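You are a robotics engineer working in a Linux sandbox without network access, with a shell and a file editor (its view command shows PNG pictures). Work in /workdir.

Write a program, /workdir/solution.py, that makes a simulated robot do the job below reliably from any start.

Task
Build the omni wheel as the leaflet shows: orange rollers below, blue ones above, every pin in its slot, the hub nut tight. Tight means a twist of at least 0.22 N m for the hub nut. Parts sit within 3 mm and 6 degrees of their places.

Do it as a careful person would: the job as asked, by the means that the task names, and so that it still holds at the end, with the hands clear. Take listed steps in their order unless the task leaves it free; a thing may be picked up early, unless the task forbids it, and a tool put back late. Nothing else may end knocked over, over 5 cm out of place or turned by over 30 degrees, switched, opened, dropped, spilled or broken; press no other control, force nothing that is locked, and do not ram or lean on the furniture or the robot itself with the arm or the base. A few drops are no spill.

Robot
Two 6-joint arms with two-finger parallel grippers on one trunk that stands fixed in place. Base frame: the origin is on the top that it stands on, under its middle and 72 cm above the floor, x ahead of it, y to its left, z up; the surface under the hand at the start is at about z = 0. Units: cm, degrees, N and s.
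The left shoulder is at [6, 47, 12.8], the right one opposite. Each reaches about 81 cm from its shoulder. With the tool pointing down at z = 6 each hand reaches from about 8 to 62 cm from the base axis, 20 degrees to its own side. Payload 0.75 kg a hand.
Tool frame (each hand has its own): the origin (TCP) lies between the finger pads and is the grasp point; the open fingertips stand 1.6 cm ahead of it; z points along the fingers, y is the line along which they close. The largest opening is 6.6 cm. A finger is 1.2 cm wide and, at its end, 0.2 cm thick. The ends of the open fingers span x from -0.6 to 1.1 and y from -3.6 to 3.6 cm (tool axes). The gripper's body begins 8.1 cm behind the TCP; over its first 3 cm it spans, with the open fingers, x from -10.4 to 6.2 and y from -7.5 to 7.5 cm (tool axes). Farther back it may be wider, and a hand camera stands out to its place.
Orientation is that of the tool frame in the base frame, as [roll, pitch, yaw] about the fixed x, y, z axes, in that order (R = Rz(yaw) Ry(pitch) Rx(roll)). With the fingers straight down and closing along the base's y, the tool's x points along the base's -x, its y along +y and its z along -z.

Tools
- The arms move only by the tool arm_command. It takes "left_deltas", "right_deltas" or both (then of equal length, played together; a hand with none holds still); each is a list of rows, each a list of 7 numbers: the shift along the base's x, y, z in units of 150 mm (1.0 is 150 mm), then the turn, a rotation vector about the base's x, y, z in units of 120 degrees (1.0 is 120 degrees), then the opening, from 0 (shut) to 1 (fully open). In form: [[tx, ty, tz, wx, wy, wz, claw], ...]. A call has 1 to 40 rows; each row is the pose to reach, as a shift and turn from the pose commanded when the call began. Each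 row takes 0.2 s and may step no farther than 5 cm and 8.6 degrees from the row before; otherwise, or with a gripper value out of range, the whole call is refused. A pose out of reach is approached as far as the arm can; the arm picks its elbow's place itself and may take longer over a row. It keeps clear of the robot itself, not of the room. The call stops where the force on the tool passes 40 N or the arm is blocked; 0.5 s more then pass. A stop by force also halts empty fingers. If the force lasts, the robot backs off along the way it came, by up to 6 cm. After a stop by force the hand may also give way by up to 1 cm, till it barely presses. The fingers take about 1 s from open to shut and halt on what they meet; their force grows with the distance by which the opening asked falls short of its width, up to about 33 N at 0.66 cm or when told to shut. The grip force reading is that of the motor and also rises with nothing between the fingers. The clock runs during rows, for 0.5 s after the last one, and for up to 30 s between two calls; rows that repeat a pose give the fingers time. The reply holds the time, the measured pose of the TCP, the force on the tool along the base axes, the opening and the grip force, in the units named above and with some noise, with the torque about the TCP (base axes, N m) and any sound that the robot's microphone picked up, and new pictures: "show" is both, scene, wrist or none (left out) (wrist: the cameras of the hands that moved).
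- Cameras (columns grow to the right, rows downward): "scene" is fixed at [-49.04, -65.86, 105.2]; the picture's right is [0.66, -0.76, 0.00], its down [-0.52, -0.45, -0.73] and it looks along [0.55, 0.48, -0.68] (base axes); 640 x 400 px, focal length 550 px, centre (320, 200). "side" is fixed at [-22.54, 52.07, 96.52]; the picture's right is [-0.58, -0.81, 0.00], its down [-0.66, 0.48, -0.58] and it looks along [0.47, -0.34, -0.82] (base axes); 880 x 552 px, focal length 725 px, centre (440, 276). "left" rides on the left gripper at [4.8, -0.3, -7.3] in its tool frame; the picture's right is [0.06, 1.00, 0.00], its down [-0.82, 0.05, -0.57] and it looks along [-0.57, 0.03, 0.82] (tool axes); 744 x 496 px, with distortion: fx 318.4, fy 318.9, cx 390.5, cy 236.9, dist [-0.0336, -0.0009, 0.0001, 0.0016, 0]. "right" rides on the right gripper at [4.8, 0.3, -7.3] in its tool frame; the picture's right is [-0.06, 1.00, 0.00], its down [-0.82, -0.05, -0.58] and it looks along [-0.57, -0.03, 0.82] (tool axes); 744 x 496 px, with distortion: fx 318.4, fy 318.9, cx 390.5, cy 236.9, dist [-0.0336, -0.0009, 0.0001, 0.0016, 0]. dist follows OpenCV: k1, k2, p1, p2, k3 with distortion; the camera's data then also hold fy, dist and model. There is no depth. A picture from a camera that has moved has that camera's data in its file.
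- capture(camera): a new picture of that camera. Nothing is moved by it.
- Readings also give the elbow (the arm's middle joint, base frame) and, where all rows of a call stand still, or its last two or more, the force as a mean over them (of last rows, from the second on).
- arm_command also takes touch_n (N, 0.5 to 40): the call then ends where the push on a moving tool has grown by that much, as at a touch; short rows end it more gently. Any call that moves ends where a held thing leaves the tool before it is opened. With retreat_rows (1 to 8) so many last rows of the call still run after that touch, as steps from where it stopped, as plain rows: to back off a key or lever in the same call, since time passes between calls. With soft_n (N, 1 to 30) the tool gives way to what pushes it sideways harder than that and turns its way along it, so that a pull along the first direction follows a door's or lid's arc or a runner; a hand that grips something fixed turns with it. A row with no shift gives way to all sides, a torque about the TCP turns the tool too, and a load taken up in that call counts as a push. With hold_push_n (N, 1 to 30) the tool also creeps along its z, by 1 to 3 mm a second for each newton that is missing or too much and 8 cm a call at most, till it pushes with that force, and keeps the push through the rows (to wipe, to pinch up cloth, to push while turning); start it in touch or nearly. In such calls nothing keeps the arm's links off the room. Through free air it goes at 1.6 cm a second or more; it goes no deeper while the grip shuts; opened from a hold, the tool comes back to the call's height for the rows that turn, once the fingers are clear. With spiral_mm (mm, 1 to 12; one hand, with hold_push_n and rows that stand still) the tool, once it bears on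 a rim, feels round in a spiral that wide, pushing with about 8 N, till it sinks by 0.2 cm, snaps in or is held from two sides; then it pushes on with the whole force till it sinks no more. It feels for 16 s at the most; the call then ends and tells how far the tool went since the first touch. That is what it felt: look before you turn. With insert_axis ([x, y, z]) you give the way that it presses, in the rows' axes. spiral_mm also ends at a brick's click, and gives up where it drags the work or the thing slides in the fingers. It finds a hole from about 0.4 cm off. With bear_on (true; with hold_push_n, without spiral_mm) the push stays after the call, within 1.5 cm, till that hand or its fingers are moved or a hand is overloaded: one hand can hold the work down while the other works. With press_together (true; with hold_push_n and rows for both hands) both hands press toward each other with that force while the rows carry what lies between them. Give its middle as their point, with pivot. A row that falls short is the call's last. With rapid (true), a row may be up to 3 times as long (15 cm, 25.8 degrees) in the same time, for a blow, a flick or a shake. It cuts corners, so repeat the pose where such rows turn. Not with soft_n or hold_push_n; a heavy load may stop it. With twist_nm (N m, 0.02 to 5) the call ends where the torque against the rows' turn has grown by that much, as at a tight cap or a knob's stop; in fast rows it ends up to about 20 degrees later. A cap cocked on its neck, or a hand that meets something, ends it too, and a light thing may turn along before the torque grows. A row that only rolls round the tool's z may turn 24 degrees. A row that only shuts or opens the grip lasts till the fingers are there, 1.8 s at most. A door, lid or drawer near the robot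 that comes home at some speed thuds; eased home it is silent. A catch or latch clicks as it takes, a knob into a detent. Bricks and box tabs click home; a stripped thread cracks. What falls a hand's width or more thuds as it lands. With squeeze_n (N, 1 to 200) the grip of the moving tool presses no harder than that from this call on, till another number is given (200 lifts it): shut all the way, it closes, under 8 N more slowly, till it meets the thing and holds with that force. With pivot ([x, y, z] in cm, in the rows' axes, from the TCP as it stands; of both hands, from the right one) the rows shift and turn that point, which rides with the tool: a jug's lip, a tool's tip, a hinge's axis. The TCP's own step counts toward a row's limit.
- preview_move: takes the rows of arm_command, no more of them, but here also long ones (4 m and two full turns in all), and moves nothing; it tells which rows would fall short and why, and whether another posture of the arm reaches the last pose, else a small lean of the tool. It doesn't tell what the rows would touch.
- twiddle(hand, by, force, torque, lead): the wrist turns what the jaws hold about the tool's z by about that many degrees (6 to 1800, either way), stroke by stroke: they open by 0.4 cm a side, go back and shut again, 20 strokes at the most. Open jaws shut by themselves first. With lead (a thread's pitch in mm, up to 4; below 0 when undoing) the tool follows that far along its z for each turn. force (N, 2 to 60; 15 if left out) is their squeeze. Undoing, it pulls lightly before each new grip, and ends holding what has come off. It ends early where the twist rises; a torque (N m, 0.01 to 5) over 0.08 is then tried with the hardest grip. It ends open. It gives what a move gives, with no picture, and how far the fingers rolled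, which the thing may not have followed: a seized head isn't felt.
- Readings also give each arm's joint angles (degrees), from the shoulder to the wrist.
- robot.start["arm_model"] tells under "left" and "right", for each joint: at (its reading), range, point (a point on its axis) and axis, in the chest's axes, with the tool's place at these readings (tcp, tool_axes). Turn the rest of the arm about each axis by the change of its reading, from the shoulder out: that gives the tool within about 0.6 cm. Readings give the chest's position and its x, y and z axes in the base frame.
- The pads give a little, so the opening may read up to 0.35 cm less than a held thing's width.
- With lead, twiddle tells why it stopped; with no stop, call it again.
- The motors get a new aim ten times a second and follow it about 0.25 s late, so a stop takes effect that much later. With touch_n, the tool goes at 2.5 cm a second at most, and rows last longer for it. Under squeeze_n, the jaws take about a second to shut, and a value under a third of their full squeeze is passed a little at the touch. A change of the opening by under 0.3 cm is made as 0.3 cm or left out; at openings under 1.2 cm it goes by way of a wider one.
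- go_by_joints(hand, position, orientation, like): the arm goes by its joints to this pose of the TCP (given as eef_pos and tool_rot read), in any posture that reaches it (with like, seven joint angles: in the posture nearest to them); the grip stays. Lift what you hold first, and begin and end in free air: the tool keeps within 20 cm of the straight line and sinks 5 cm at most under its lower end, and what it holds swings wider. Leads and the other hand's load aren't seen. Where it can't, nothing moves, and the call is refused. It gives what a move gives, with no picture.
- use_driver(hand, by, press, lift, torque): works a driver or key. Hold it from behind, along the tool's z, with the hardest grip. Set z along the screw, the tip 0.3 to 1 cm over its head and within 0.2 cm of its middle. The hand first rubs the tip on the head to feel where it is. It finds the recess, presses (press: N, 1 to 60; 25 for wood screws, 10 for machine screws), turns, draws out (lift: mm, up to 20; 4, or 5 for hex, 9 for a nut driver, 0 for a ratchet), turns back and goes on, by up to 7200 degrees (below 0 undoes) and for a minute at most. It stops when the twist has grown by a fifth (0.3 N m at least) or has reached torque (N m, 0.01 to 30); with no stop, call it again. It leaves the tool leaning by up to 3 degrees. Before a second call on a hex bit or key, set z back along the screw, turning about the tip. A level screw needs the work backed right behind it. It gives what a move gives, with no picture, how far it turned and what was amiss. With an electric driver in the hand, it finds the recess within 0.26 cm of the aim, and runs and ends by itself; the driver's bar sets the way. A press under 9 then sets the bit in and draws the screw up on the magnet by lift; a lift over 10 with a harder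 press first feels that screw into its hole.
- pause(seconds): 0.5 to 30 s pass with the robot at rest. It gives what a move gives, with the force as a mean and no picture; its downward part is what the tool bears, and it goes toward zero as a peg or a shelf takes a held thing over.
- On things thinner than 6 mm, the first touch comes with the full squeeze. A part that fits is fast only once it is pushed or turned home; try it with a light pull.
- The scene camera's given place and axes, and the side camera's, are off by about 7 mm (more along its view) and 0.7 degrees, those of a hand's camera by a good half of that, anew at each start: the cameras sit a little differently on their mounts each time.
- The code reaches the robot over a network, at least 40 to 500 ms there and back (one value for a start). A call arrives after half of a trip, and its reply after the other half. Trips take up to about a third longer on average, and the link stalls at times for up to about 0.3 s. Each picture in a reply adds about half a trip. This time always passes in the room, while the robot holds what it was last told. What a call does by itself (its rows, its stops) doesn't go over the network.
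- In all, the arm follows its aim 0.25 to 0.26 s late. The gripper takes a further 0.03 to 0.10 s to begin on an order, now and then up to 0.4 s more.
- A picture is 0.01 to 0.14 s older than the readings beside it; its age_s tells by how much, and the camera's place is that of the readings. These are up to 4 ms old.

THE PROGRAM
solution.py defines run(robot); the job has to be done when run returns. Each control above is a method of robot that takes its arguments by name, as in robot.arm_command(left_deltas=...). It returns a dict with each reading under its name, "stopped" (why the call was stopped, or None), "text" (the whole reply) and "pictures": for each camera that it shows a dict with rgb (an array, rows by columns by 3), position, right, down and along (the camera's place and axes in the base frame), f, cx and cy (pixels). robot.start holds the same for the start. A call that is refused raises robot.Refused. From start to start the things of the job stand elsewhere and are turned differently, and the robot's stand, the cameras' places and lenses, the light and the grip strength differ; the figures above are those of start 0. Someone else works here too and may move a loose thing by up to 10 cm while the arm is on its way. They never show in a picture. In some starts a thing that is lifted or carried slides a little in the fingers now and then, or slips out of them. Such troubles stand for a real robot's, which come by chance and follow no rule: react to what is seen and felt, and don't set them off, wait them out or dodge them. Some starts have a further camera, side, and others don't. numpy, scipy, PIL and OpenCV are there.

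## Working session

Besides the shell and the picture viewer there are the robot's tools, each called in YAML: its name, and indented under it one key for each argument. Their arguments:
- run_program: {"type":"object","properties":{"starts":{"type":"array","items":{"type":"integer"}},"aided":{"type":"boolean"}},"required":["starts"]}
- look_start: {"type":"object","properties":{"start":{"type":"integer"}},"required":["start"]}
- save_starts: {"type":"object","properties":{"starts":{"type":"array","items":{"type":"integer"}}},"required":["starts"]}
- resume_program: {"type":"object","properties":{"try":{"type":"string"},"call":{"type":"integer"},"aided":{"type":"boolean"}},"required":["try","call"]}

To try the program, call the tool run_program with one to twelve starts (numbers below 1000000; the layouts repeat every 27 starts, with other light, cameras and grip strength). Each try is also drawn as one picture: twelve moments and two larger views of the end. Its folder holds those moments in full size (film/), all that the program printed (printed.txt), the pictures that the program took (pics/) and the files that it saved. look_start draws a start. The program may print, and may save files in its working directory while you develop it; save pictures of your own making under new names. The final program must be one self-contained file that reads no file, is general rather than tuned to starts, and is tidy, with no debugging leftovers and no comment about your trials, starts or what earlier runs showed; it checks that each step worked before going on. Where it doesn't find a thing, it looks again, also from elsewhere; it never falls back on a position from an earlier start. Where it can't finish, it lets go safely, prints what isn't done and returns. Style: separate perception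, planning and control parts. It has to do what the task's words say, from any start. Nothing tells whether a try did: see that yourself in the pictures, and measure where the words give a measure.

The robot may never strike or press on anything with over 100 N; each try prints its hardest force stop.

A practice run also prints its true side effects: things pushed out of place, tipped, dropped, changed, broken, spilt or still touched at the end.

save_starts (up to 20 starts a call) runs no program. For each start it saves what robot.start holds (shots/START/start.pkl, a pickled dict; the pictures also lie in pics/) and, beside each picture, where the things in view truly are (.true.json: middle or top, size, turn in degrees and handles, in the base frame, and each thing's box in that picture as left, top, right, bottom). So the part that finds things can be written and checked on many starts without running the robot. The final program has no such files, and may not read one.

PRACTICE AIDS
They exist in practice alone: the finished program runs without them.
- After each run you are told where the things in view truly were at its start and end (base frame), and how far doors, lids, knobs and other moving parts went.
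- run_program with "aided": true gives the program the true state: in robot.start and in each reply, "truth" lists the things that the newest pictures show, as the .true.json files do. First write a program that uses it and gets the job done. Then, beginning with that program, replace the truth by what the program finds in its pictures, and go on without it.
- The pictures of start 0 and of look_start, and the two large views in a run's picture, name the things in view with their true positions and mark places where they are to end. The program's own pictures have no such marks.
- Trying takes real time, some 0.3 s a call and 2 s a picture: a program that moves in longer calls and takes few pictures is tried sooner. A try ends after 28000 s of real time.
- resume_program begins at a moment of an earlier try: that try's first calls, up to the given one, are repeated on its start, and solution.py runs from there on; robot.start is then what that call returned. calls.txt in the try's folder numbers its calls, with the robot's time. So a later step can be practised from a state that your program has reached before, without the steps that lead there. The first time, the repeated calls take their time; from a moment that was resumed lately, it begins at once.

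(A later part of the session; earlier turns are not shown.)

```bash
cd /workdir && cat src/00_head.py src/15_arm.py src/60_hand.py src/40_scene.py dev/dbg.py dev/lib.py
```

```text
import contextlib
import copy
import functools
import itertools
import math
from dataclasses import dataclass, replace

import cv2
import numpy as np
from scipy.ndimage import binary_fill_holes, maximum_filter, minimum_filter
from scipy.optimize import least_squares, linear_sum_assignment
from scipy.spatial import ConvexHull
from scipy.spatial.transform import Rotation


# ============================================================================
# The arm: joints are pan, lift, bend, roll, flex and spin, from the shoulder out
# ============================================================================

UPPER_ARM, ELBOW_OFFSET, FOREARM, HAND_LENGTH = 30.0, 5.94, 30.0, 20.0
FULL_OPENING = 6.6
JOINT_AXES = "zyyzyz"
LINKS = (np.eye(4), np.eye(4), shift(ELBOW_OFFSET, 0, UPPER_ARM), shift(0, 0, FOREARM), np.eye(4), np.eye(4))
JOINT_LOW = np.array([-165, -95, 20, -80, 12, -168])
JOINT_HIGH = np.array([165, 64, 168, 80, 121, 168])


def chain(root, q):
    """Frames of the six joints and of the tool; root is the shoulder's pose."""
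    frames, T = [], root
    for link, axis, angle in zip(LINKS, JOINT_AXES, q):
        T = T @ link @ turn(axis, angle)
        frames.append(T)
    return frames + [T @ shift(0, 0, HAND_LENGTH)]


def joints_for(root, T):
    """Joint angles (elbow up) for a tool pose, or None if it is out of reach."""
    T = inv(root) @ T
    x, y, z = T[:3, 3] - HAND_LENGTH * T[:3, 2]
    upper = math.hypot(UPPER_ARM, ELBOW_OFFSET)
    cosine = (x * x + y * y + z * z - upper ** 2 - FOREARM ** 2) / (2 * upper * FOREARM)
    if abs(cosine) >= 1:
        return None
    knee, kink = math.acos(cosine), math.atan2(ELBOW_OFFSET, UPPER_ARM)
    lift = math.atan2(math.hypot(x, y), z) - math.atan2(FOREARM * math.sin(knee), upper + FOREARM * cosine) - kink
    pan, lift, bend = np.degrees([math.atan2(y, x), lift, knee + kink])
    M = (turn("z", pan) @ turn("y", lift + bend)).T[:3, :3] @ T[:3, :3]
    wrist = math.atan2(M[1, 2], M[0, 2]), math.acos(np.clip(M[2, 2], -1, 1)), math.atan2(M[2, 1], -M[2, 0])
    return np.r_[pan, lift, bend, np.degrees(wrist)]


def jacobian(frames):
    """Shift (cm) and turn (degrees) of the tool per degree of each joint."""
    axes = np.array([F[:3, "xyz".index(a)] for F, a in zip(frames, JOINT_AXES)])
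    levers = frames[6][:3, 3] - np.array([F[:3, 3] for F in frames[:6]])
    return np.vstack([np.radians(np.cross(axes, levers)).T, axes.T])


class Arm:
    """Where an arm's tool and camera truly are at given joint readings."""

    # How far off the shoulder's pose, the joints' zeros and the camera's mount may be.
    DOUBT = np.r_[0.4, 0.4, 0.2, 0.3, 0.3, 0.05, 2.0, 0.8, 0.8, 3.0, 2.0, 2.5, 0.4, 0.4, 0.4, 0.5, 0.5, 0.5]

    def __init__(self, side, shoulder, mount):
        self.side, self.shoulder = side, np.array(shoulder)
        self.given_root, self.given_mount = shift(shoulder), mount
        self.correct(np.zeros(18))

    def correct(self, errors):
        self.errors, self.zeros = errors, errors[6:12]
        self.root = self.given_root @ from_vector(errors[:6])
        self.mount = self.given_mount @ from_vector(errors[12:])

    def tool(self, q):
        return chain(self.root, q + self.zeros)[6]

    def joints(self, T):
        """Readings at which the tool has this pose, or None if it can't."""
        q = joints_for(self.root, T)
        if q is None:
            return None
        q = q - self.zeros
        return q if (q > JOINT_LOW).all() and (q < JOINT_HIGH).all() else None
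# ============================================================================
# Control, part 1: one arm with its hand
# ============================================================================

HOP = np.array([-0.4, -0.9, -0.5, -0.4, 1.4, -0.4])   # exact moves all come in from this side of their goal
STIFFNESS = np.array([43, 265, 227, 78, 37, 10.4])    # of the joints, in N m per radian


class Setback(Exception):
    """A step didn't work out; it may be tried again."""


class Missing(Setback):
    """A part isn't where it should be."""

    def __init__(self, text, part):
        super().__init__(text)
        self.part = part


def reachable(q):
    if q is None:
        raise Setback("a pose is out of reach")
    return q


def read_joints(reply, side, root):
    """Joint readings in this program's convention, sharpened by the finer reading of the tool's place."""
    mirror = -1 if side == "left" else 1
    q = np.delete(reply[f"{side}_joint angles"], 2) * (mirror, 1, 1, mirror, 1, mirror)
    frames = chain(root, q)
    J = jacobian(frames)[:3]
    return q + J.T @ np.linalg.solve(J @ J.T + 0.2 * np.eye(3), reply[f"{side}_eef_pos"] - frames[6][:3, 3])


class Hand:
    """Moves an arm by its joints. Each joint is led by as much as friction and weight hold it back."""

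    def __init__(self, robot, arm):
        self.robot, self.arm, self.side = robot, arm, arm.side
        self.claw, self.load = 1.0, None   # the load is a thing placed in the tool frame
        self.note(robot.start)
        self.lose_aim()

    @property
    def T(self):
        return self.arm.tool(self.q)

    def note(self, reply):
        self.reply = reply
        self.q = read_joints(reply, self.side, self.arm.given_root)
        self.opening = float(reply[f"{self.side}_opening"])
        self.twist = float(reply[f"{self.side}_wrist_torque"][2])   # against a clockwise turn, seen from above

    def lose_aim(self):
        """After the robot has set its own aim: guess it, and learn the rest from the next free move."""
        self.way, self.trim, self.trim_known = np.zeros(6), np.zeros(6), False
        self.aim = self.command(self.q + self.lead(self.q, self.way))

    def lead(self, q, way):
        reach = math.hypot(*(chain(self.arm.given_root, q)[4][:2, 3] - self.arm.shoulder[:2])) - 40
        sag = np.array([0, 1.06 + 0.034 * reach, 0.33, 0, 0, 0])
        play = np.array([0.1, 1.0 + 0.018 * reach, 0.33, 0.1, 0.15, 0.1])
        return way * play - sag

    def command(self, q):
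        return shift(self.trim[:3]) @ chain(self.arm.given_root, q)[6] @ from_vector(np.r_[0, 0, 0, self.trim[3:]])

    def send(self, poses, swing=8.0):
        """Plays the commanded poses, in as many rows and calls as they need; False if the robot stopped."""
        steps, last = [], self.aim
        for T in poses:
            n = math.ceil(max(norm(T[:3, 3] - last[:3, 3]) / 4.6, norm(rotvec(inv(last) @ T)) / swing, 1))
            steps += [between(last, T, k / n) for k in range(1, n + 1)]
            last = T
        while steps:
            rows = []
            for T in steps[:40]:
                turned = rotvec(T @ inv(self.aim))
                if norm(turned) > 172:
                    break
                rows.append([*((T[:3, 3] - self.aim[:3, 3]) / 15), *(turned / 120), self.claw])
            try:
                self.note(self.robot.arm_command(**{f"{self.side}_deltas": np.array(rows).tolist()}))
            except self.robot.Refused as refusal:
                raise Setback(f"the robot refused a move: {refusal}") from refusal
            self.aim, steps = steps[len(rows) - 1], steps[len(rows):]
            if self.reply["stopped"]:
                self.lose_aim()
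            if self.load and self.opening < 0.7:
                part, self.load = self.load.at(self.T), None
                raise Missing(f"the {part.kind} slipped out of the fingers", part)
            if self.reply["stopped"]:
                return False
        return True

    def follow(self, path, pace=4.0, free=True):
        """Goes through the joint angles of the path; pace is in cm a row. A free move touches nothing."""
        aims, last = [], self.q
        for q in path:
            change = jacobian(chain(self.arm.given_root, (last + q) / 2)) @ (q - last)
            n = math.ceil(max(norm(change[:3]) / pace, norm(change[3:]) / min(7.5, 4 * pace), 1))
            self.way = np.where(np.abs(q - last) > (0.15, 0.1, 0.1, 0.25, 0.25, 0.25), np.sign(q - last), self.way)
            if pace < 2:
                aims.append(last + self.lead(last, 0.8 * self.way))
            steps = [last + (q - last) * k / n for k in range(1, n + 1)]
            aims += [step + self.lead(step, self.way) for step in steps]
            last = q
        aims += [aims[-1], last + self.lead(last, 0.3 * self.way)]
        if not self.send([self.command(aim) for aim in aims]):
            return False
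        if free:
            self.learn_trim(last)
        return True

    def learn_trim(self, goal):
        wanted, reached = (chain(self.arm.given_root, q)[6] for q in (goal, self.q))
        miss = np.r_[wanted[:3, 3] - reached[:3, 3], rotvec(inv(reached) @ wanted)]
        DBG.setdefault('moves', []).append((self.side, DBG['calls'], goal, self.q, self.way, self.trim.copy(), self.trim_known))  #DBG
        self.trim += miss * (0.45 if self.trim_known else 1.0)
        self.trim_known = True

    def misses(self, q):
        """How far the tool is from where these joint angles would have it; 2.5 degrees count as a centimetre."""
        off = to_vector(inv(self.arm.tool(q)) @ self.T)
        return max(norm(off[:3]), norm(off[3:]) / 2.5)

    def move(self, *poses, pace=1.0, free=False):
        """Goes straight through nearby poses of the tool."""
        return self.follow([reachable(self.arm.joints(T)) for T in poses], pace, free)

    def glide(self, T, pace=1.0):
        """Goes to a pose along a straight line."""
        start, n = self.T, math.ceil(norm(T[:3, 3] - self.T[:3, 3]) / 2.5)
        return self.move(*[between(start, T, k / n) for k in range(1, n + 1)], pace=pace)

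    def settle(self, T, tolerance=0.08):
        """Comes to a pose in free air as exactly as the joints' friction allows."""
        q = reachable(self.arm.joints(T))
        for _ in range(4):
            self.follow([q + HOP, q], 1.0)
            if apart(self.T, T) < tolerance and abs(self.T[2, 3] - T[2, 3]) < 0.25:
                break
            tolerance *= 1.2

    def spin(self, q, angle, pace, push=0.0):
        """Turns the wrist to the angle, by pace degrees a row, while the other joints stay at q and press the tool down."""
        levers = np.degrees(jacobian(chain(self.arm.root, q + self.arm.zeros))[2]) / 100
        way = np.array([0, 1, 0, 0, 0, 0]) if push else 0.3 * self.way
        aim = q + self.lead(q, way) - np.degrees(levers * push / STIFFNESS)
        angles = np.linspace(self.q[5], angle, 2 + int(abs(angle - self.q[5]) / pace))
        return self.send([self.command(np.r_[aim[:5], a]) for a in np.r_[angles[0], angles]], swing=23.0)

    def set_fingers(self, opening):
        self.claw = min(opening / FULL_OPENING, 1.0)
        self.send([self.aim])

    def relax(self, opening=None):
        """Takes the push out of the arm where it stands, and sets the fingers meanwhile."""
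        self.claw = self.claw if opening is None else min(opening / FULL_OPENING, 1.0)
        self.send([self.command(self.q + self.lead(self.q, 0.3 * self.way))] * 3)

    def look(self):
        picture = self.robot.capture(camera=self.side)["pictures"][self.side]
        return HandView(picture, self.arm, self.q, self.opening)
# ============================================================================
# Perception, part 4: what lies where
# ============================================================================

STOCK = {HUB: 1, MIDDLE: 1, COVER: 1, NUT: 1, ORANGE: 6, BLUE: 6}


def footprints_meet(a, b):
    """Whether two sightings of things are too close together to be of two things."""
    offset = apply(inv(a.T), b.T[:3, 3])
    if a.kind == RACK:
        return abs(offset[0]) < 15 and abs(offset[1]) < 5.5
    return norm(offset[:2]) < (2.0 if a.kind in SMALL else 8.0)


class Scene:
    """All known things; those of the wheel, from the hub up, move together."""

    def __init__(self):
        self.things, self.wheel = [], []

    def loose(self, *kinds):
        return [thing for thing in self.things if thing.kind in kinds and thing not in self.wheel]

    def fitted(self, *kinds):
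        return [thing for thing in self.wheel if thing.kind in kinds]

    @property
    def top(self):
        return self.fitted(*PLATES)[-1]

    def astray(self):
        """Loose parts that lie on the wheel or against it."""
        return [part for part in self.loose(*STOCK)
                if apart(part.T, self.top.T) < RIM_RADIUS + (2 if part.kind in SMALL else RIM_RADIUS)]

    def others(self, *things):
        return [thing for thing in self.things if thing not in things]

    def missing(self, kind):
        return STOCK[kind] - sum(thing.kind == kind for thing in self.things)

    def note_leaflet(self, views):
        found = [thing for view in views for thing in find_leaflet(view) if thing.support > 0.45]
        if found:
            self.things = self.others(*self.loose(LEAFLET)) + [max(found, key=merit)]

    def note(self, view, kind):
        """Enters the loose things of a kind that the view shows, and strikes those that have gone."""
        others = self.others(*self.loose(kind))
        if kind in SMALL:
            for thing in self.loose(kind):
                in_sight = view.sees(apply(thing.T, thing.shape.corners), self.others(thing)).mean() > 0.9
                if in_sight and colour_share(view, thing, self.others(thing)) < 0.3:
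                    self.things.remove(thing)
            found = find_coloured(view, kind, others)
        else:
            others = self.loose(LEAFLET, *SMALL) + self.wheel
            found = [thing for thing in find_outlined(view, kind, others) if thing.support > 0.5 and thing.count > 200]
        for thing in found:
            self.enter(thing)

    def note_fallen(self, view, kind, point):
        """Enters missing parts of a kind that the view, aimed at the point, shows on top of other things."""
        for thing in find_fallen(view, kind, self.things, point) if self.missing(kind) > 0 else ():
            self.enter(thing)

    def enter(self, new):
        """Keeps a sighting if it is better than those that it contradicts."""
        alike = PLATES if new.kind in PLATES else (new.kind,)
        rivals = [thing for thing in self.loose(*alike) if footprints_meet(new, thing)
                  or thing.kind == new.kind and STOCK.get(new.kind) == 1]
        if all(merit(new) > merit(thing) if thing.kind == new.kind else new.support > thing.support for thing in rivals):
            self.things = self.others(*rivals) + [new]

    def refit(self, view, part):
        """Measures a part from close by; False if it isn't about where it was."""
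        others = self.others(part)
        near = [thing for thing in others if thing.shape.distances(apply(inv(thing.T), part.T[None, :3, 3]))[0] < 2]
        for rack in (thing for thing in near if thing.kind == RACK):
            found = home_in(view, rack, (0.3, 0.3, 0.1, 0.3, 0.3, 1.5), self.others(rack), 0.3)
            rack.T = found.T if found.support > 0.4 and found.count > 60 else rack.T
        if part.kind not in SMALL:
            guesses, spread = [part], (0.8, 0.8, 0.5, 5, 5, 10)
        elif any(thing.kind == RACK or thing in self.wheel for thing in near):
            guesses, spread = [part], doubt(part.kind, (0.8, 0.8, 0.3), 10)
        else:
            guesses, spread = [part, *find_coloured(view, part.kind, others)], LYING * (1, 1, 4, 1, 1, 1)
        fits = [home_in(view, guess, spread, others, 0.5) for guess in guesses if apart(guess.T, part.T) < 3]
        if max(fits, key=merit).support < 0.55:
            fits += [thing for thing in find_fallen(view, part.kind, others, part.T[:3, 3]) if apart(thing.T, part.T) < 3]
        best = max(fits, key=merit)
        dbg_fit('refit', view, best, part, others)  #DBG
        if best.support < 0.45 or best.count < 50:
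            return False
        part.T = best.T
        return True

    def refit_wheel(self, view, held=(), least=100):
        """Measures the wheel by its uppermost plate, of which so many edge samples have to show; False if it isn't there."""
        top = self.top
        found = home_in(view, top, (0.5, 0.5, 0.2, 1, 1, 4), [*self.others(top), *held], 0.4)
        dbg_fit('wheel', view, found, top, [*self.others(top), *held])  #DBG
        if found.support < 0.45 or found.count < least:
            return False
        self.move_wheel(found.T)
        return True

    def refind_wheel(self, view, held=()):
        """Finds the wheel after it has been moved; False if the view doesn't show it."""
        top, others = self.top, [*self.loose(LEAFLET), *held]
        frame = shift(0, 0, top.T[2, 3])
        fits = []
        for _, T in likely_poses(view, top.shape, frame, top.T[:2, 3] - 20, top.T[:2, 3] + 20, np.arange(0, 60, 4), 5, others):
            T = T @ turn("z", -60 * round(heading((inv(top.T) @ T)[:3, 0]) / 60))
            riders = [thing.at(T @ inv(top.T) @ thing.T) for thing in self.wheel if thing is not top]
            fits.append(home_in(view, top.at(T), (1, 1, 0.2, 1, 1, 5), others + riders))
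        best = max(fits, key=merit, default=None)
        if best is None or best.support < 0.5 or best.count < 200:
            return False
        dbg_fit('refind', view, best, top, others)  #DBG
        self.move_wheel(best.T)
        return True

    def move_wheel(self, T):
        """Moves the wheel so that its uppermost plate has this pose."""
        motion = T @ np.linalg.inv(self.top.T)
        for thing in self.wheel:
            thing.T = motion @ thing.T


def refit_load(view, load):
    """Measures how a part sits in the fingers (load.T is in the tool frame); False if it doesn't show there."""
    spread = doubt(load.kind, 0.3, 4)
    found = home_in(view, load.at(view.tool @ load.T), spread, slack=0.4)
    if found.support < 0.55:
        for x, z, pitch in itertools.product((-0.7, 0, 0.7), (0, 0.6), (-12, 0, 12)):
            slid = shift(x, 0, z + 1) @ turn("y", pitch) @ shift(0, 0, -1) @ load.T
            found = max(found, home_in(view, load.at(view.tool @ slid), spread, slack=0.4), key=merit)
    dbg_fit('load', view, found, load.at(view.tool @ load.T), [])  #DBG
    if found.support < 0.4:
        return False
    load.T = inv(view.tool) @ found.T
    return True
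import pickle, time, io
np.set_printoptions(suppress=True,linewidth=220,precision=2)
DBG=dict(robot=None,fits=[],t0=time.time(),calls=0,save=True,scenes=[])
def dbg(*a):
    if a[0]=="  go" and a[3] and norm(a[6])<0.7: return
    r=DBG['robot']
    print(f"[{DBG['calls']} {DBG.get('time',0):.0f}]",*[round(float(x),2) if isinstance(x,float) else x for x in a])
def pack_view(v):
    return dict(jpg=cv2.imencode('.jpg',v.rgb,[cv2.IMWRITE_JPEG_QUALITY,97,cv2.IMWRITE_JPEG_SAMPLING_FACTOR,cv2.IMWRITE_JPEG_SAMPLING_FACTOR_444])[1],f=v.f,centre=v.centre,dist=v.dist,T=v.T,q=v.q,opening=v.opening,side=v.arm.side,tool=v.tool,shoulder=v.arm.shoulder,mount=v.arm.given_mount,errors=v.arm.errors)
def dbg_fit(tag,view,found,prior,others):
    if not hasattr(view,'packed'): view.packed=pack_view(view)
    e=to_vector(inv(prior.T)@found.T)
    dbg(f"   #{len(DBG['fits'])}",tag,found.kind[:6],f"sup {found.support:.2f} n {found.count} moved",e)
    DBG['fits'].append(dict(tag=tag,view=view.packed,kind=found.kind,T=found.T,prior=prior.T,support=found.support,count=found.count,others=[(o.kind,o.T) for o in others],truth=DBG.get('truth'),call=DBG['calls']))
def dbg_state(crew):
    return dict(things=[(t.kind,t.T,t.support,t.count) for t in crew.scene.things],wheel=[crew.scene.things.index(t) for t in crew.scene.wheel],call=DBG['calls'],
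        hands=[dict(side=h.side,shoulder=h.arm.shoulder,mount=h.arm.given_mount,errors=h.arm.errors,aim=h.aim,trim=h.trim.copy(),way=h.way,claw=h.claw,trim_known=h.trim_known,q=h.q,load=h.load and (h.load.kind,h.load.T)) for h in crew.hands])
def dbg_scene(crew,views=()):
    DBG['scenes'].append(dict(dbg_state(crew),views=[pack_view(v) for v in views]))
    if len(views)>1: dbg('scene',{k[:3]:len(crew.scene.loose(k)) for k in SHAPES})
def dbg_save(): pickle.dump(dict(moves=DBG.get('moves'),fits=DBG['fits'],scenes=DBG['scenes'],truth0=DBG.get('truth0')),open('log.pkl','wb'))
class Spy:
    def __init__(self,robot): self._r=robot; self.start=robot.start; self.Refused=robot.Refused; DBG['robot']=robot; DBG['truth0']=robot.start.get('truth')
    def __getattr__(self,name):
        f=getattr(self._r,name)
        def g(**k):
            r=f(**k); DBG['calls']+=1
            if 'time_s' in r: DBG['time']=r['time_s']
            if r.get('truth'): DBG['truth']=r['truth']
            if r.get('stopped'): dbg('   STOPPED',name,r['stopped'])
            return r
        return g
def dbg_end(): dbg_save(); print('real',round(time.time()-DBG['t0'])); print('='*DBG.get('pad',2850))
def dbg_restore(robot,run,call):
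    import glob
    L=pickle.load(open(sorted(glob.glob(f'/workdir/runs/{run}*'))[-1]+'/log.pkl','rb')); d=[s for s in L['scenes'] if s['call']==call][-1]
    crew=Builder.__new__(Builder); crew.hands=[]; crew.tight=False; crew.failed=[]; DBG['calls']=call
    crew.scene=sc=Scene(); sc.things=[Thing(k,T,None,s,c) for k,T,s,c in d['things']]; sc.wheel=[sc.things[i] for i in d['wheel']]
    for h in d['hands']:
        a=Arm(h['side'],h['shoulder'],h['mount']); a.correct(h['errors']); H=Hand.__new__(Hand); H.robot,H.arm,H.side=robot,a,a.side; H.note(robot.start)
        H.aim,H.trim,H.way,H.claw,H.trim_known=h['aim'],h['trim'],h['way'],h['claw'],h['trim_known']; H.load=h['load'] and Thing(*h['load']); crew.hands.append(H)
    crew.planner=Planner([h.arm for h in crew.hands],sc)
    return crew
import glob, pickle, sys, os, json, time
sys.path.insert(0,'/workdir/dev')
from mont import montage
_src=''.join(open(f).read()+'\n\n' for f in sorted(glob.glob('/workdir/src/[0-9]*.py'))+['/workdir/dev/dbg.py'])
open('/workdir/tmp/_all.py','w').write(_src)
exec(compile(_src,'/workdir/tmp/_all.py','exec'))
np.set_printoptions(suppress=True,linewidth=200,precision=2)
def overlay(view,items,scale=3,gam=0.7,crop=True,flip=True,pad=15,occl=True):
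    im=(255*(view.rgb[...,::-1]/255.)**gam).astype(np.uint8)
    im=cv2.resize(im,None,fx=scale,fy=scale,interpolation=cv2.INTER_CUBIC); allp=[]
    for k,it in enumerate(items):
        shape,T=it.shape,it.T; others=[o for o in items if o is not it] if occl else ()
        p,t=visible_edges(view,shape,T,others)
        if not len(p): continue
        uv=(view.pixels(apply(T,p))[0]+0.5)*scale-0.5; allp.append(uv)
        for u in uv: cv2.circle(im,(int(u[0]*16),int(u[1]*16)),int(16*max(0.6,scale/3)),[(0,0,255),(0,255,0),(255,0,255),(255,255,0)][k%4],-1,cv2.LINE_AA,4)
    if crop and allp:
        a=np.vstack(allp); lo=np.maximum(a.min(0)-pad*scale,0).astype(int); hi=(a.max(0)+pad*scale).astype(int)
        im=im[lo[1]:hi[1],lo[0]:hi[0]]
    return np.ascontiguousarray(im[::-1,::-1] if flip else im)
def load(run,name='log.pkl'):
    d=sorted(glob.glob(f'/workdir/runs/{run}*'))[-1] if run else sorted(glob.glob('/workdir/runs/*'))[-1]
    return pickle.load(open(f'{d}/{name}','rb'))
def load8(run):
    d=pickle.load(open(f'/workdir/runs/{run}/log.pkl','rb')); arms={}; V=[]
    for l in d['log']:
        if l['name']=='scene': v=View(l['pic'])
        else:
            arms.setdefault(l['side'],Arm(l['side'],l['shoulder'],l['mount'])); v=HandView(l['pic'],arms[l['side']],l['q'],l['opening'])
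        v.name=l['name']; V.append(v)
    return arms,V,d['truth']
def tpose(t): return shift(*t['centre'][:2],t['foot_top_z'][0])@turn('z',t['yaw'])
def cal8(run):
    arms,V,truth=load8(run)
    for a,e in zip(arms.values(),pickle.load(open('/workdir/tmp/cal008.pkl','rb'))[run]): a.correct(e)
    for v in V:
        if v.name!='scene': v.place()
    return arms,V,truth
def flat_img(v,frame,low,high,scale):
    x,y=(np.arange(a,b,1/scale) for a,b in zip(low,high)); g=apply(frame,np.stack(np.meshgrid(x,y,[0.]),-1).reshape(-1,3))
    im=v.sample(v.rgb,v.pixels(g)[0]).reshape(len(y),len(x),3)[...,::-1].copy(); return im

def unpack_view(d,arm=None):
    if arm is None: arm=Arm(d['side'],d['shoulder'],d['mount']); arm.correct(d['errors'])
    T=d['T']; pic=dict(rgb=cv2.imdecode(d['jpg'],1),f=d['f'][0],fy=d['f'][1],cx=d['centre'][0],cy=d['centre'][1],dist=d['dist'],right=T[:3,0],down=T[:3,1],along=T[:3,2],position=T[:3,3])
    return HandView(pic,arm,d['q'],d['opening'])
def unpack_scene(d):
    sc=Scene(); sc.things=[Thing(k,T,None,s,c) for k,T,s,c in d['things']]; sc.wheel=[sc.things[i] for i in d['wheel']]; arms=[]
    for h in d['hands']: a=Arm(h['side'],h['shoulder'],h['mount']); a.correct(h['errors']); arms.append(a)
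    return sc,arms
def show_fits(run,idx,out='/workdir/tmp/a.png',cols=3,scale=1.0,crop=False,prior=False):
    L=load(run) if isinstance(run,str) else run; ims=[]; labs=[]
    for i in idx:
        f=L['fits'][i]; v=unpack_view(f['view']); v.blockers+=[Thing(k,T) for k,T in f['others']]
        ims.append(overlay(v,[Thing(f['kind'],f['T'])]+([Thing(f['kind'],f['prior'])] if prior else []),scale,crop=crop,occl=False)); labs.append(f"#{i} {f['tag']} {f['support']:.2f}")
    montage(ims,cols,out,1.0,labs)
```

```bash
cd /workdir && ls runs/023_start14* && grep -n "CARRY nut\|CARRY hub_nut\|SETBACK" runs/023_start14*/printed.txt | tail -30; tail -70 runs/023_start14*/printed.txt | cut -c1-200
```

```text
calls.txt
film
film.png
log.pkl
pics
printed.txt
solution.py
38:[73 198] SETBACK the orange roller slipped out of the fingers
60:[104 264] SETBACK the orange roller slipped out of the fingers
77:[119 301] SETBACK the orange roller slipped out of the fingers
145:[184 438] SETBACK the middle plate slipped out of the fingers
165:[196 462] SETBACK the middle plate slipped out of the fingers
219:[250 579] SETBACK the blue roller slipped out of the fingers
233:[264 612] SETBACK the blue roller slipped out of the fingers
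288:[329 751] SETBACK the blue roller slipped out of the fingers
361:[403 899] SETBACK the cover plate slipped out of the fingers
384:[419 928] SETBACK the cover plate slipped out of the fingers
389:[424 946] SETBACK there is no clear way
391:[425 956] SETBACK there is no clear way
393:[425 956] SETBACK there is no clear way
395:[425 956] SETBACK there is no clear way
397:[425 956] SETBACK there is no clear way
404:[435 1000] SETBACK there is no clear way
406:[436 1000] SETBACK there is no clear way
408:[437 1000] SETBACK there is no clear way
410:[438 1000] SETBACK there is no clear way
412:[439 1000] SETBACK there is no clear way
414:[440 1000] SETBACK there is no clear way
416:[441 1000] SETBACK there is no clear way
[395 882]    #180 refit blue r sup 0.92 n 119 moved [-0.07  0.01 -0.02 -0.02 -1.35  1.24]
[395 882]   RESULT True [-0.07  0.01 -0.02  0.   -1.35  1.24]
[395 882]    #181 refit blue r sup 0.91 n 127 moved [-0.08 -0.01 -0.   -0.    1.79  0.27]
[395 882]   RESULT True [-0.08 -0.01 -0.    0.    1.79  0.27]
[395 882]    #182 refit blue r sup 0.95 n 80 moved [-0.01 -0.02  0.11 -0.    0.11 -0.06]
[395 882]   RESULT True [-0.01 -0.02  0.11  0.    0.11 -0.06]
[397 886]    #183 refit cover  sup 0.84 n 541 moved [-0.01  0.02  0.02 -0.09  0.01  0.2 ]
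[399 891]   at grip [ 0.09  0.1  -0.04 -0.05  0.03  0.04] tilt 0.1
[400 892]   gripped 4.52 32.9
[402 897] DROP cover plate call 1 row 8 of 15 at [ 37.8  -26.32  11.25]
[403 899] SETBACK the cover plate slipped out of the fingers
[405 903]   go right 1 True [ 35.37 -30.35  32.82] miss [ 0.28  0.22 -0.67] None
[407 904]   search cover plate right (38, 28)
[407 904] CARRY cover plate [ 36.01 -35.08   1.  ] right lean 0 cost 0.57 seat [32.22 -6.2   4.24]
[409 909]    #184 wheel middle sup 0.71 n 656 moved [ 0.03 -0.02  0.01  0.03 -0.01 -0.03]
[409 909]    #185 refit blue r sup 0.98 n 109 moved [-0.02  0.06  0.07 -0.   -0.4   0.47]
[409 909]   RESULT True [-0.02  0.06  0.07  0.   -0.4   0.47]
[409 909]    #186 refit blue r sup 0.86 n 121 moved [-0.08  0.   -0.01  0.    1.78 -1.23]
[409 909]   RESULT True [-0.08  0.   -0.01  0.    1.78 -1.23]
[409 909]    #187 refit blue r sup 0.97 n 113 moved [-0.02  0.05  0.14 -0.    0.77  0.32]
[409 909]   RESULT True [-0.02  0.05  0.14  0.    0.77  0.32]
[409 909]    #188 refit blue r sup 0.92 n 118 moved [-0.08  0.01 -0.03 -0.02  0.2   0.45]
[409 909]   RESULT True [-0.08  0.01 -0.03  0.    0.2   0.45]
[409 909]    #189 refit blue r sup 0.86 n 146 moved [-0.11 -0.02 -0.13 -0.02  0.89 -0.34]
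[409 909]   RESULT True [-0.11 -0.02 -0.13  0.    0.89 -0.34]
[409 909]    #190 refit blue r sup 0.92 n 82 moved [-0.01 -0.02  0.15  0.   -0.27 -0.54]
[409 909]   RESULT True [-0.01 -0.02  0.15  0.   -0.27 -0.54]
[411 912]    #191 refit cover  sup 0.78 n 556 moved [ 0.01  0.14  0.33  2.42 -0.43  0.08]
[413 916]   at grip [ 0.03 -0.07 -0.02 -0.01 -0.17 -0.08] tilt 12.31
[414 918]   gripped 4.52 33.3
[417 923]    #192 load cover  sup 0.66 n 460 moved [-0.06  0.03  0.    0.08  0.11 -0.08]
[417 923]    #193 wheel middle sup 0.80 n 469 moved [-0.01  0.03  0.    0.37 -0.19 -0.07]
[418 926] DROP cover plate call 2 row 10 of 10 at [32.45 -5.92 11.9 ]
[419 928] SETBACK the cover plate slipped out of the fingers
[424 946]    #194 refit cover  sup 0.80 n 464 moved [ 0.04  0.03 -0.01  0.03  0.02  0.01]
[424 946]    #195 refit cover  sup 0.80 n 464 moved [ 0. -0.  0.  0. -0. -0.]
[424 946]   RESULT True [-0.03 -0.   -0.   -0.36  0.12 -0.09]
[424 946] CARRY hub nut [ 61.85 -38.43   0.09] right lean 0 cost 2.85 seat [32.22 -6.22  6.35]
[424 946] SETBACK there is no clear way
[425 956] CARRY hub nut [ 61.85 -38.43   0.09] right lean 0 cost 5.85 seat [32.22 -6.22  6.35]
[425 956] SETBACK there is no clear way
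[425 956] CARRY hub nut [ 61.85 -38.43   0.09] right lean 0 cost 8.85 seat [32.22 -6.22  6.35]
[425 956] SETBACK there is no clear way
[425 956] CARRY hub nut [ 61.85 -38.43   0.09] right lean 0 cost 11.85 seat [32.22 -6.22  6.35]
[425 956] SETBACK there is no clear way
[425 956] CARRY hub nut [ 61.85 -38.43   0.09] right lean 0 cost 14.85 seat [32.22 -6.22  6.35]
[425 956] SETBACK there is no clear way
[427 986]    #196 refit hub nu sup 0.71 n 145 moved [ 0.2  -0.15 -0.13  0.01  0.03  0.07]
[427 986] CARRY hub nut [ 62.05 -38.57  -0.03] right lean 0B3 cost 19.21 [17.   0.   0.1] None
[429 989]    #197 refit hub nu sup 0.68 n 166 moved [ 0.01  0.01 -0.05 -0.    0.01  0.02]
[432 996]   at grip [ 0.07  0.15 -0.04  0.07  0.12  0.04] tilt 0.13
[433 998]   gripped 3.82 32.7
[435 1000]    #198 load hub nu sup 0.60 n 155 moved [ 0.08  0.02 -0.03  0.02 -0.26 -0.  ]
[435 1000] SETBACK there is no clear way
[436 1000]    #199 load hub nu sup 0.60 n 155 moved [ 0.    0.   -0.    0.07 -0.11 -0.  ]
[436 1000] SETBACK there is no clear way
[437 1000]    #200 load hub nu sup 0.60 n 154 moved [ 0.    0.   -0.01  0.08  0.01  0.  ]
[437 1000] SETBACK there is no clear way
[438 1000]    #201 load hub nu sup 0.60 n 155 moved [-0.    0.    0.   -0.02  0.   -0.  ]
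[438 1000] SETBACK there is no clear way
[439 1000]    #202 load hub nu sup 0.60 n 154 moved [-0.   -0.    0.   -0.04  0.01 -0.  ]
[439 1000] SETBACK there is no clear way
[440 1000]    #203 load hub nu sup 0.61 n 155 moved [ 0.    0.   -0.    0.03  0.02  0.  ]
[440 1000] SETBACK there is no clear way
[441 1000]    #204 load hub nu sup 0.60 n 154 moved [-0.    0.   -0.    0.02  0.01  0.  ]
[441 1000] SETBACK there is no clear way
Not done, as there is no clear way: fitting the hub nut, tightening the nut.
[442 1000]    #205 load hub nu sup 0.60 n 154 moved [-0.   -0.    0.   -0.07 -0.04 -0.  ]
real 1346
========================================================================================================================================================================================================
```

```bash
cd /workdir && cat src/20_shapes.py | sed -n 1,249p
```

```text
# ============================================================================
# Shapes of things: edges to look for, and convex solids that hide and obstruct
# ============================================================================

def ring(radius, z, sides=6, phase=0.0):
    a = np.radians(phase + 360.0 * np.arange(sides) / sides)
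    return np.c_[radius * np.cos(a), radius * np.sin(a), np.full(sides, float(z))]


def hexagon(across_flats, z, phase=30):
    return ring(across_flats / math.sqrt(3), z, 6, phase)


def rectangle(x0, x1, y0, y1, z):
    return np.array([(x0, y0, z), (x1, y0, z), (x1, y1, z), (x0, y1, z)], float)


def at_height(outline, z):
    return np.c_[np.asarray(outline, float)[:, :2], np.full(len(outline), float(z))]


def outline_of_round(profile, eye, spacing):
    """The two lines along which a body of revolution turns away from the eye."""
    z, r = profile.T
    slope = np.diff(r) / np.diff(z)
    cosine = (r[:-1] + slope * (eye[2] - z[:-1])) / max(math.hypot(eye[0], eye[1]), 1e-6)
    knots = np.c_[np.repeat(profile, 2, 0)[1:-1], np.repeat(np.arccos(np.clip(cosine, -1, 1)), 2)]
    flat = (np.abs(cosine) >= 1).repeat(2)
    knots = knots[~(flat & np.r_[True, flat[:-1]] & np.r_[flat[1:], True])]
    if len(knots) < 2:
        return []
    way = np.r_[0, np.cumsum(np.linalg.norm(np.diff(knots, axis=0) * np.c_[np.ones((len(knots) - 1, 2)), knots[1:, 1]], axis=1))]
    z, r, a = (np.interp(np.linspace(0, way[-1], 2 + int(way[-1] / spacing)), way, values) for values in knots.T)
    facing = math.atan2(eye[1], eye[0])
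    return [np.c_[r * np.cos(facing + side * a), r * np.sin(facing + side * a), z] for side in (-1, 1)]


class Shape:
    """Edge samples, round surfaces and convex solids in a thing's own frame."""

    def __init__(self, spacing=0.2, face=0.0):
        self.spacing = spacing
        self.face = face   # height of the flat face whose outline tells the thing best
        self.points, self.tangents, self.corners = np.zeros((0, 3)), np.zeros((0, 3)), np.zeros((0, 3))
        self.rounds, self.solids, self.radius = [], [], 0.0

    def add_line(self, corners, closed=False):
        corners = np.asarray(corners, float)
        ends = np.roll(corners, -1, 0) if closed else corners[1:]
        for a, b in zip(corners, ends):
            n = max(1, round(norm(b - a) / self.spacing))
            along = (np.arange(n)[:, None] + 0.5) / n
            self.points = np.vstack([self.points, a + along * (b - a)])
            self.tangents = np.vstack([self.tangents, np.tile(unit(b - a), (n, 1))])

    def add_circle(self, radius, z, frame=np.eye(4)):
        sides = max(12, round(2 * math.pi * radius / self.spacing))
        self.add_line(apply(frame, ring(radius, z, sides)), closed=True)

    def add_solid(self, *corners):
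        corners = np.vstack(corners)
        self.solids.append(np.unique(ConvexHull(corners).equations.round(5), axis=0))
        self.corners = np.vstack([self.corners, corners])
        self.radius = np.linalg.norm(self.corners, axis=1).max()

    def add_prism(self, *layers):
        """A convex solid through the given polygons, with all of its edges."""
        for layer in layers:
            self.add_line(layer, closed=True)
        for corners in zip(*layers):
            self.add_line(corners)
        self.add_solid(*layers)

    def add_round(self, profile, frame=np.eye(4)):
        """A convex body of revolution about the frame's z; the profile lists (z, radius)."""
        self.rounds.append((frame, np.asarray(profile, float)))
        self.add_solid(*[apply(frame, ring(radius, z, 12)) for z, radius in profile])

    def edges(self, eye):
        """Edge samples and outlines of the round bodies, as seen from a point."""
        points, tangents = [self.points], [self.tangents]
        for frame, profile in self.rounds:
            for line in outline_of_round(profile, apply(inv(frame), eye), self.spacing):
                points.append(apply(frame, (line[1:] + line[:-1]) / 2))
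                tangents.append(unit(np.diff(line, axis=0)) @ frame[:3, :3].T)
        return np.vstack(points), np.vstack(tangents)

    def hides(self, eye, points, grow=-0.03):
        """Which points lie behind (or in) the solids, grown by a margin."""
        rays = points - eye
        nearest = eye + rays * np.clip(-(rays @ eye) / (rays * rays).sum(1), 0, 1)[:, None]
        near = np.linalg.norm(nearest, axis=1) < self.radius + 0.2
        hidden = np.zeros(len(points), bool)
        for planes in self.solids if near.any() else ():
            rate = rays[near] @ planes[:, :3].T
            room = grow - (planes[:, :3] @ eye + planes[:, 3])
            t = room / np.where(np.abs(rate) < 1e-9, 1e-9, rate)
            enter = np.where(rate < 0, t, 0.0).max(1)
            leave = np.where(rate >= 0, t, 1.0).min(1)
            hidden[near] |= enter < np.minimum(leave, 1.0)
        return hidden

    def distances(self, points):
        """How far each point lies outside the solids, at least."""
        planes = np.vstack(self.solids)
        firsts = np.cumsum([0] + [len(solid) for solid in self.solids[:-1]])
        return np.maximum.reduceat(points @ planes[:, :3].T + planes[:, 3], firsts, axis=1).min(1)


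RIM_RADIUS, CORE_RADIUS, SLOT_RADIUS, HALF_GAP = 6.2, 2.42, 5.15, 1.9
HUB_TOP, MIDDLE_TOP, COVER_TOP, STUD_TOP = 1.5, 2.57, 2.1, 7.6
ROLLER_RADIUS, ROLLER_END, PIN_RADIUS, PIN_END, SLOT_DEPTH = 1.15, 1.79, 0.2, 2.4, 0.23
BOSS_WIDTH, RING_RADIUS, NUT_RADIUS, NUT_HEIGHT = 3.0, 2.3, 1.925, 1.6


def add_star(shape, z0, z1, phase, slotted):
    """Six spokes with wedge-shaped ends; the gaps between them point to phase + k * 60 degrees."""
    core, spoke, cos30 = CORE_RADIUS, 0.43, math.sqrt(0.75)
    mirror = turn("z", 30) @ np.diag([1, -1, 1, 1]) @ turn("z", -30)
    root, neck, tip = (core / 2 - spoke) / cos30, 2 * (HALF_GAP * cos30 + spoke), math.sqrt(RIM_RADIUS ** 2 - HALF_GAP ** 2)
    half = np.array([(core, root, 0), (neck, HALF_GAP, 0), (tip, HALF_GAP, 0)])
    outline = np.vstack([half, ring(RIM_RADIUS, 0, 60)[4:7], apply(mirror, half[::-1])])
    for k in range(6):
        T = turn("z", phase + 60 * k)
        low, high = apply(T, at_height(outline, z0)), apply(T, at_height(outline, z1))
        shape.add_line(low)
        for z in (z0, z1):
            shape.add_line(apply(T, [(core, -root, z), (core, root, z)]))
        for i in (0, 1, 2, 6, 7, 8):
            shape.add_line([low[i], high[i]])
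        if slotted:
            for part in (high[:2], high[2:7], high[7:]):
                shape.add_line(part)
            for M in (T, T @ mirror):
                for x0, x1 in ((neck, SLOT_RADIUS - 0.35), (SLOT_RADIUS + 0.35, tip)):
                    shape.add_line(apply(M, [(x0, HALF_GAP, z1 - 0.12), (x1, HALF_GAP, z1 - 0.12)]))
        else:
            shape.add_line(high)
        shape.add_solid(low[[0, 1, 7, 8]], high[[0, 1, 7, 8]], apply(T, [(0, 0, z0), (0, 0, z1)]))
        shape.add_solid(low[1:8], high[1:8] - (0, 0, 0.1 if slotted else 0))
    shape.add_solid(hexagon(2 * core, z0, phase + 30), hexagon(2 * core, z1, phase + 30))


def make_hub():
    s = Shape(face=HUB_TOP)
    add_star(s, 0, HUB_TOP, 0, True)
    s.add_prism(hexagon(1.8, HUB_TOP), hexagon(1.8, 5.3), hexagon(1.4, 5.6))
    s.add_round([(5.6, 0.5), (STUD_TOP - 0.1, 0.5)])
    s.add_circle(0.42, STUD_TOP)
    return s


def make_middle():
    s = Shape(face=MIDDLE_TOP)
    add_star(s, 0.03, 1.02, 0, False)
    add_star(s, 1.02, MIDDLE_TOP, 30, True)
    s.add_solid(ring(CORE_RADIUS - 0.1, 0, 12), ring(CORE_RADIUS - 0.1, MIDDLE_TOP, 12))
    s.add_prism(hexagon(BOSS_WIDTH, MIDDLE_TOP), hexagon(BOSS_WIDTH, 4.05), hexagon(2.68, 4.3))
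    s.add_line(hexagon(1.84, 4.3), closed=True)
    return s


def make_cover():
    s = Shape(face=1.02)
    add_star(s, 0.03, 1.02, 30, False)
    s.add_round([(1.02, RING_RADIUS), (COVER_TOP, RING_RADIUS)])
    s.add_circle(RING_RADIUS, COVER_TOP)
    s.add_line(hexagon(3.06, COVER_TOP), closed=True)
    return s


def make_roller():
    s = Shape(0.1)
    frame = turn("y", 90)
    half = [(0.4, 1.195), (0.8, 1.159), (1.2, 1.09), (1.715, 0.96), (ROLLER_END - 0.001, 0.86), (ROLLER_END, PIN_RADIUS)]
    s.add_round([(-x, r) for x, r in half[::-1]] + [(0, 1.207)] + half, frame)
    pin = [(ROLLER_END, PIN_RADIUS), (PIN_END - 0.05, PIN_RADIUS), (PIN_END - 0.001, PIN_RADIUS - 0.05), (PIN_END, 0.01)]
    for end in (-1, 1):
        s.add_round(sorted((end * x, r) for x, r in pin), frame)
        s.add_circle(PIN_RADIUS, end * ROLLER_END, frame)
    return s


def make_nut():
    s = Shape(0.15)
    s.add_round([(0.05, NUT_RADIUS), (NUT_HEIGHT, NUT_RADIUS)])
    s.add_circle(2.0, 0.07)
    s.add_circle(NUT_RADIUS, NUT_HEIGHT)
    s.add_circle(0.55, NUT_HEIGHT)
    return s


def make_rack():
    s = Shape(0.25, face=1.55)
    s.add_line(rectangle(-8, 8, -2.95, 2.95, 0.35), closed=True)
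    s.add_solid(rectangle(-8, 8, -2.95, 2.95, 0), rectangle(-8, 8, -2.95, 2.95, 0.35))
    for y in (-2.55, 1.95):
        s.add_prism(rectangle(-8, 8, y, y + 0.6, 0.35), rectangle(-8, 8, y, y + 0.6, 1.55))
        for x in (-5.7, 0, 5.7):
            s.add_solid(*[rectangle(x - 0.8, x + 0.8, y, y + 0.6, z) for z in (1.55, 1.9)])
    return s


def make_leaflet():
    """The sheet in its own plane, from the middle of its lower edge, with its stand behind it."""
    s = Shape(0.6)
    sheet = rectangle(-21, 21, 0, 29.7, 0)
    s.add_line(sheet, closed=True)
    for x in np.linspace(-20.15, 20.15, 5):
        s.add_line([(x, 0.75, 0), (x, 27, 0)])
    for y in (0.75, 13.9, 27):
        s.add_line([(-20.15, y, 0), (20.15, y, 0)])
    s.add_circle(4.5, 0, shift(15.1, 6.5, 0))
    s.add_solid(sheet, rectangle(-21, 21, -0.6, 7, -13), rectangle(-21, 21, -0.6, 0, 0))
    return s


def make_fingers(opening):
    """Both fingers in the tool frame: their outlines as the hand's camera sees them, and their bulk."""
    s = Shape(0.1)
    outline = np.array([(1.98, 1.91, -3.58), (0.86, 0.02, 1.62), (-0.16, 0.01, 1.61), (-2.05, 0.52, -3.58)])
    bulk = np.vstack([outline, [(0.86, 0.2, 1.62), (-0.16, 0.2, 1.62)], rectangle(-2.85, 2.65, 0.55, 3, -5.5)])
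    for side in (-1, 1):
        s.add_line((outline + (0, opening / 2, 0)) * (1, side, 1))
        s.add_solid((bulk + (0, opening / 2, 0)) * (1, side, 1))
        s.add_solid(*[rectangle(-2.85, 2.65, side * (opening / 2 + 0.55), side * 7.5, z) for z in (-5, -8)])
    return s


HUB, MIDDLE, COVER, NUT = "hub", "middle plate", "cover plate", "hub nut"
ORANGE, BLUE, RACK, LEAFLET = "orange roller", "blue roller", "rack", "leaflet"
ROLLERS, PLATES, SMALL = (ORANGE, BLUE), (HUB, MIDDLE, COVER), (ORANGE, BLUE, NUT)
SHAPES = {HUB: make_hub(), MIDDLE: make_middle(), COVER: make_cover(), NUT: make_nut(),
          ORANGE: make_roller(), BLUE: make_roller(), RACK: make_rack(), LEAFLET: make_leaflet()}


@dataclass(eq=False)
class Thing:
    kind: str
    T: np.ndarray
    shape: Shape = None
    support: float = 0.0   # share of its expected edges that the last picture had
    count: int = 0         # number of its edge samples in that picture

    def __post_init__(self):
        self.shape = self.shape or SHAPES[self.kind]

    def at(self, T):
        return replace(self, T=T)
```

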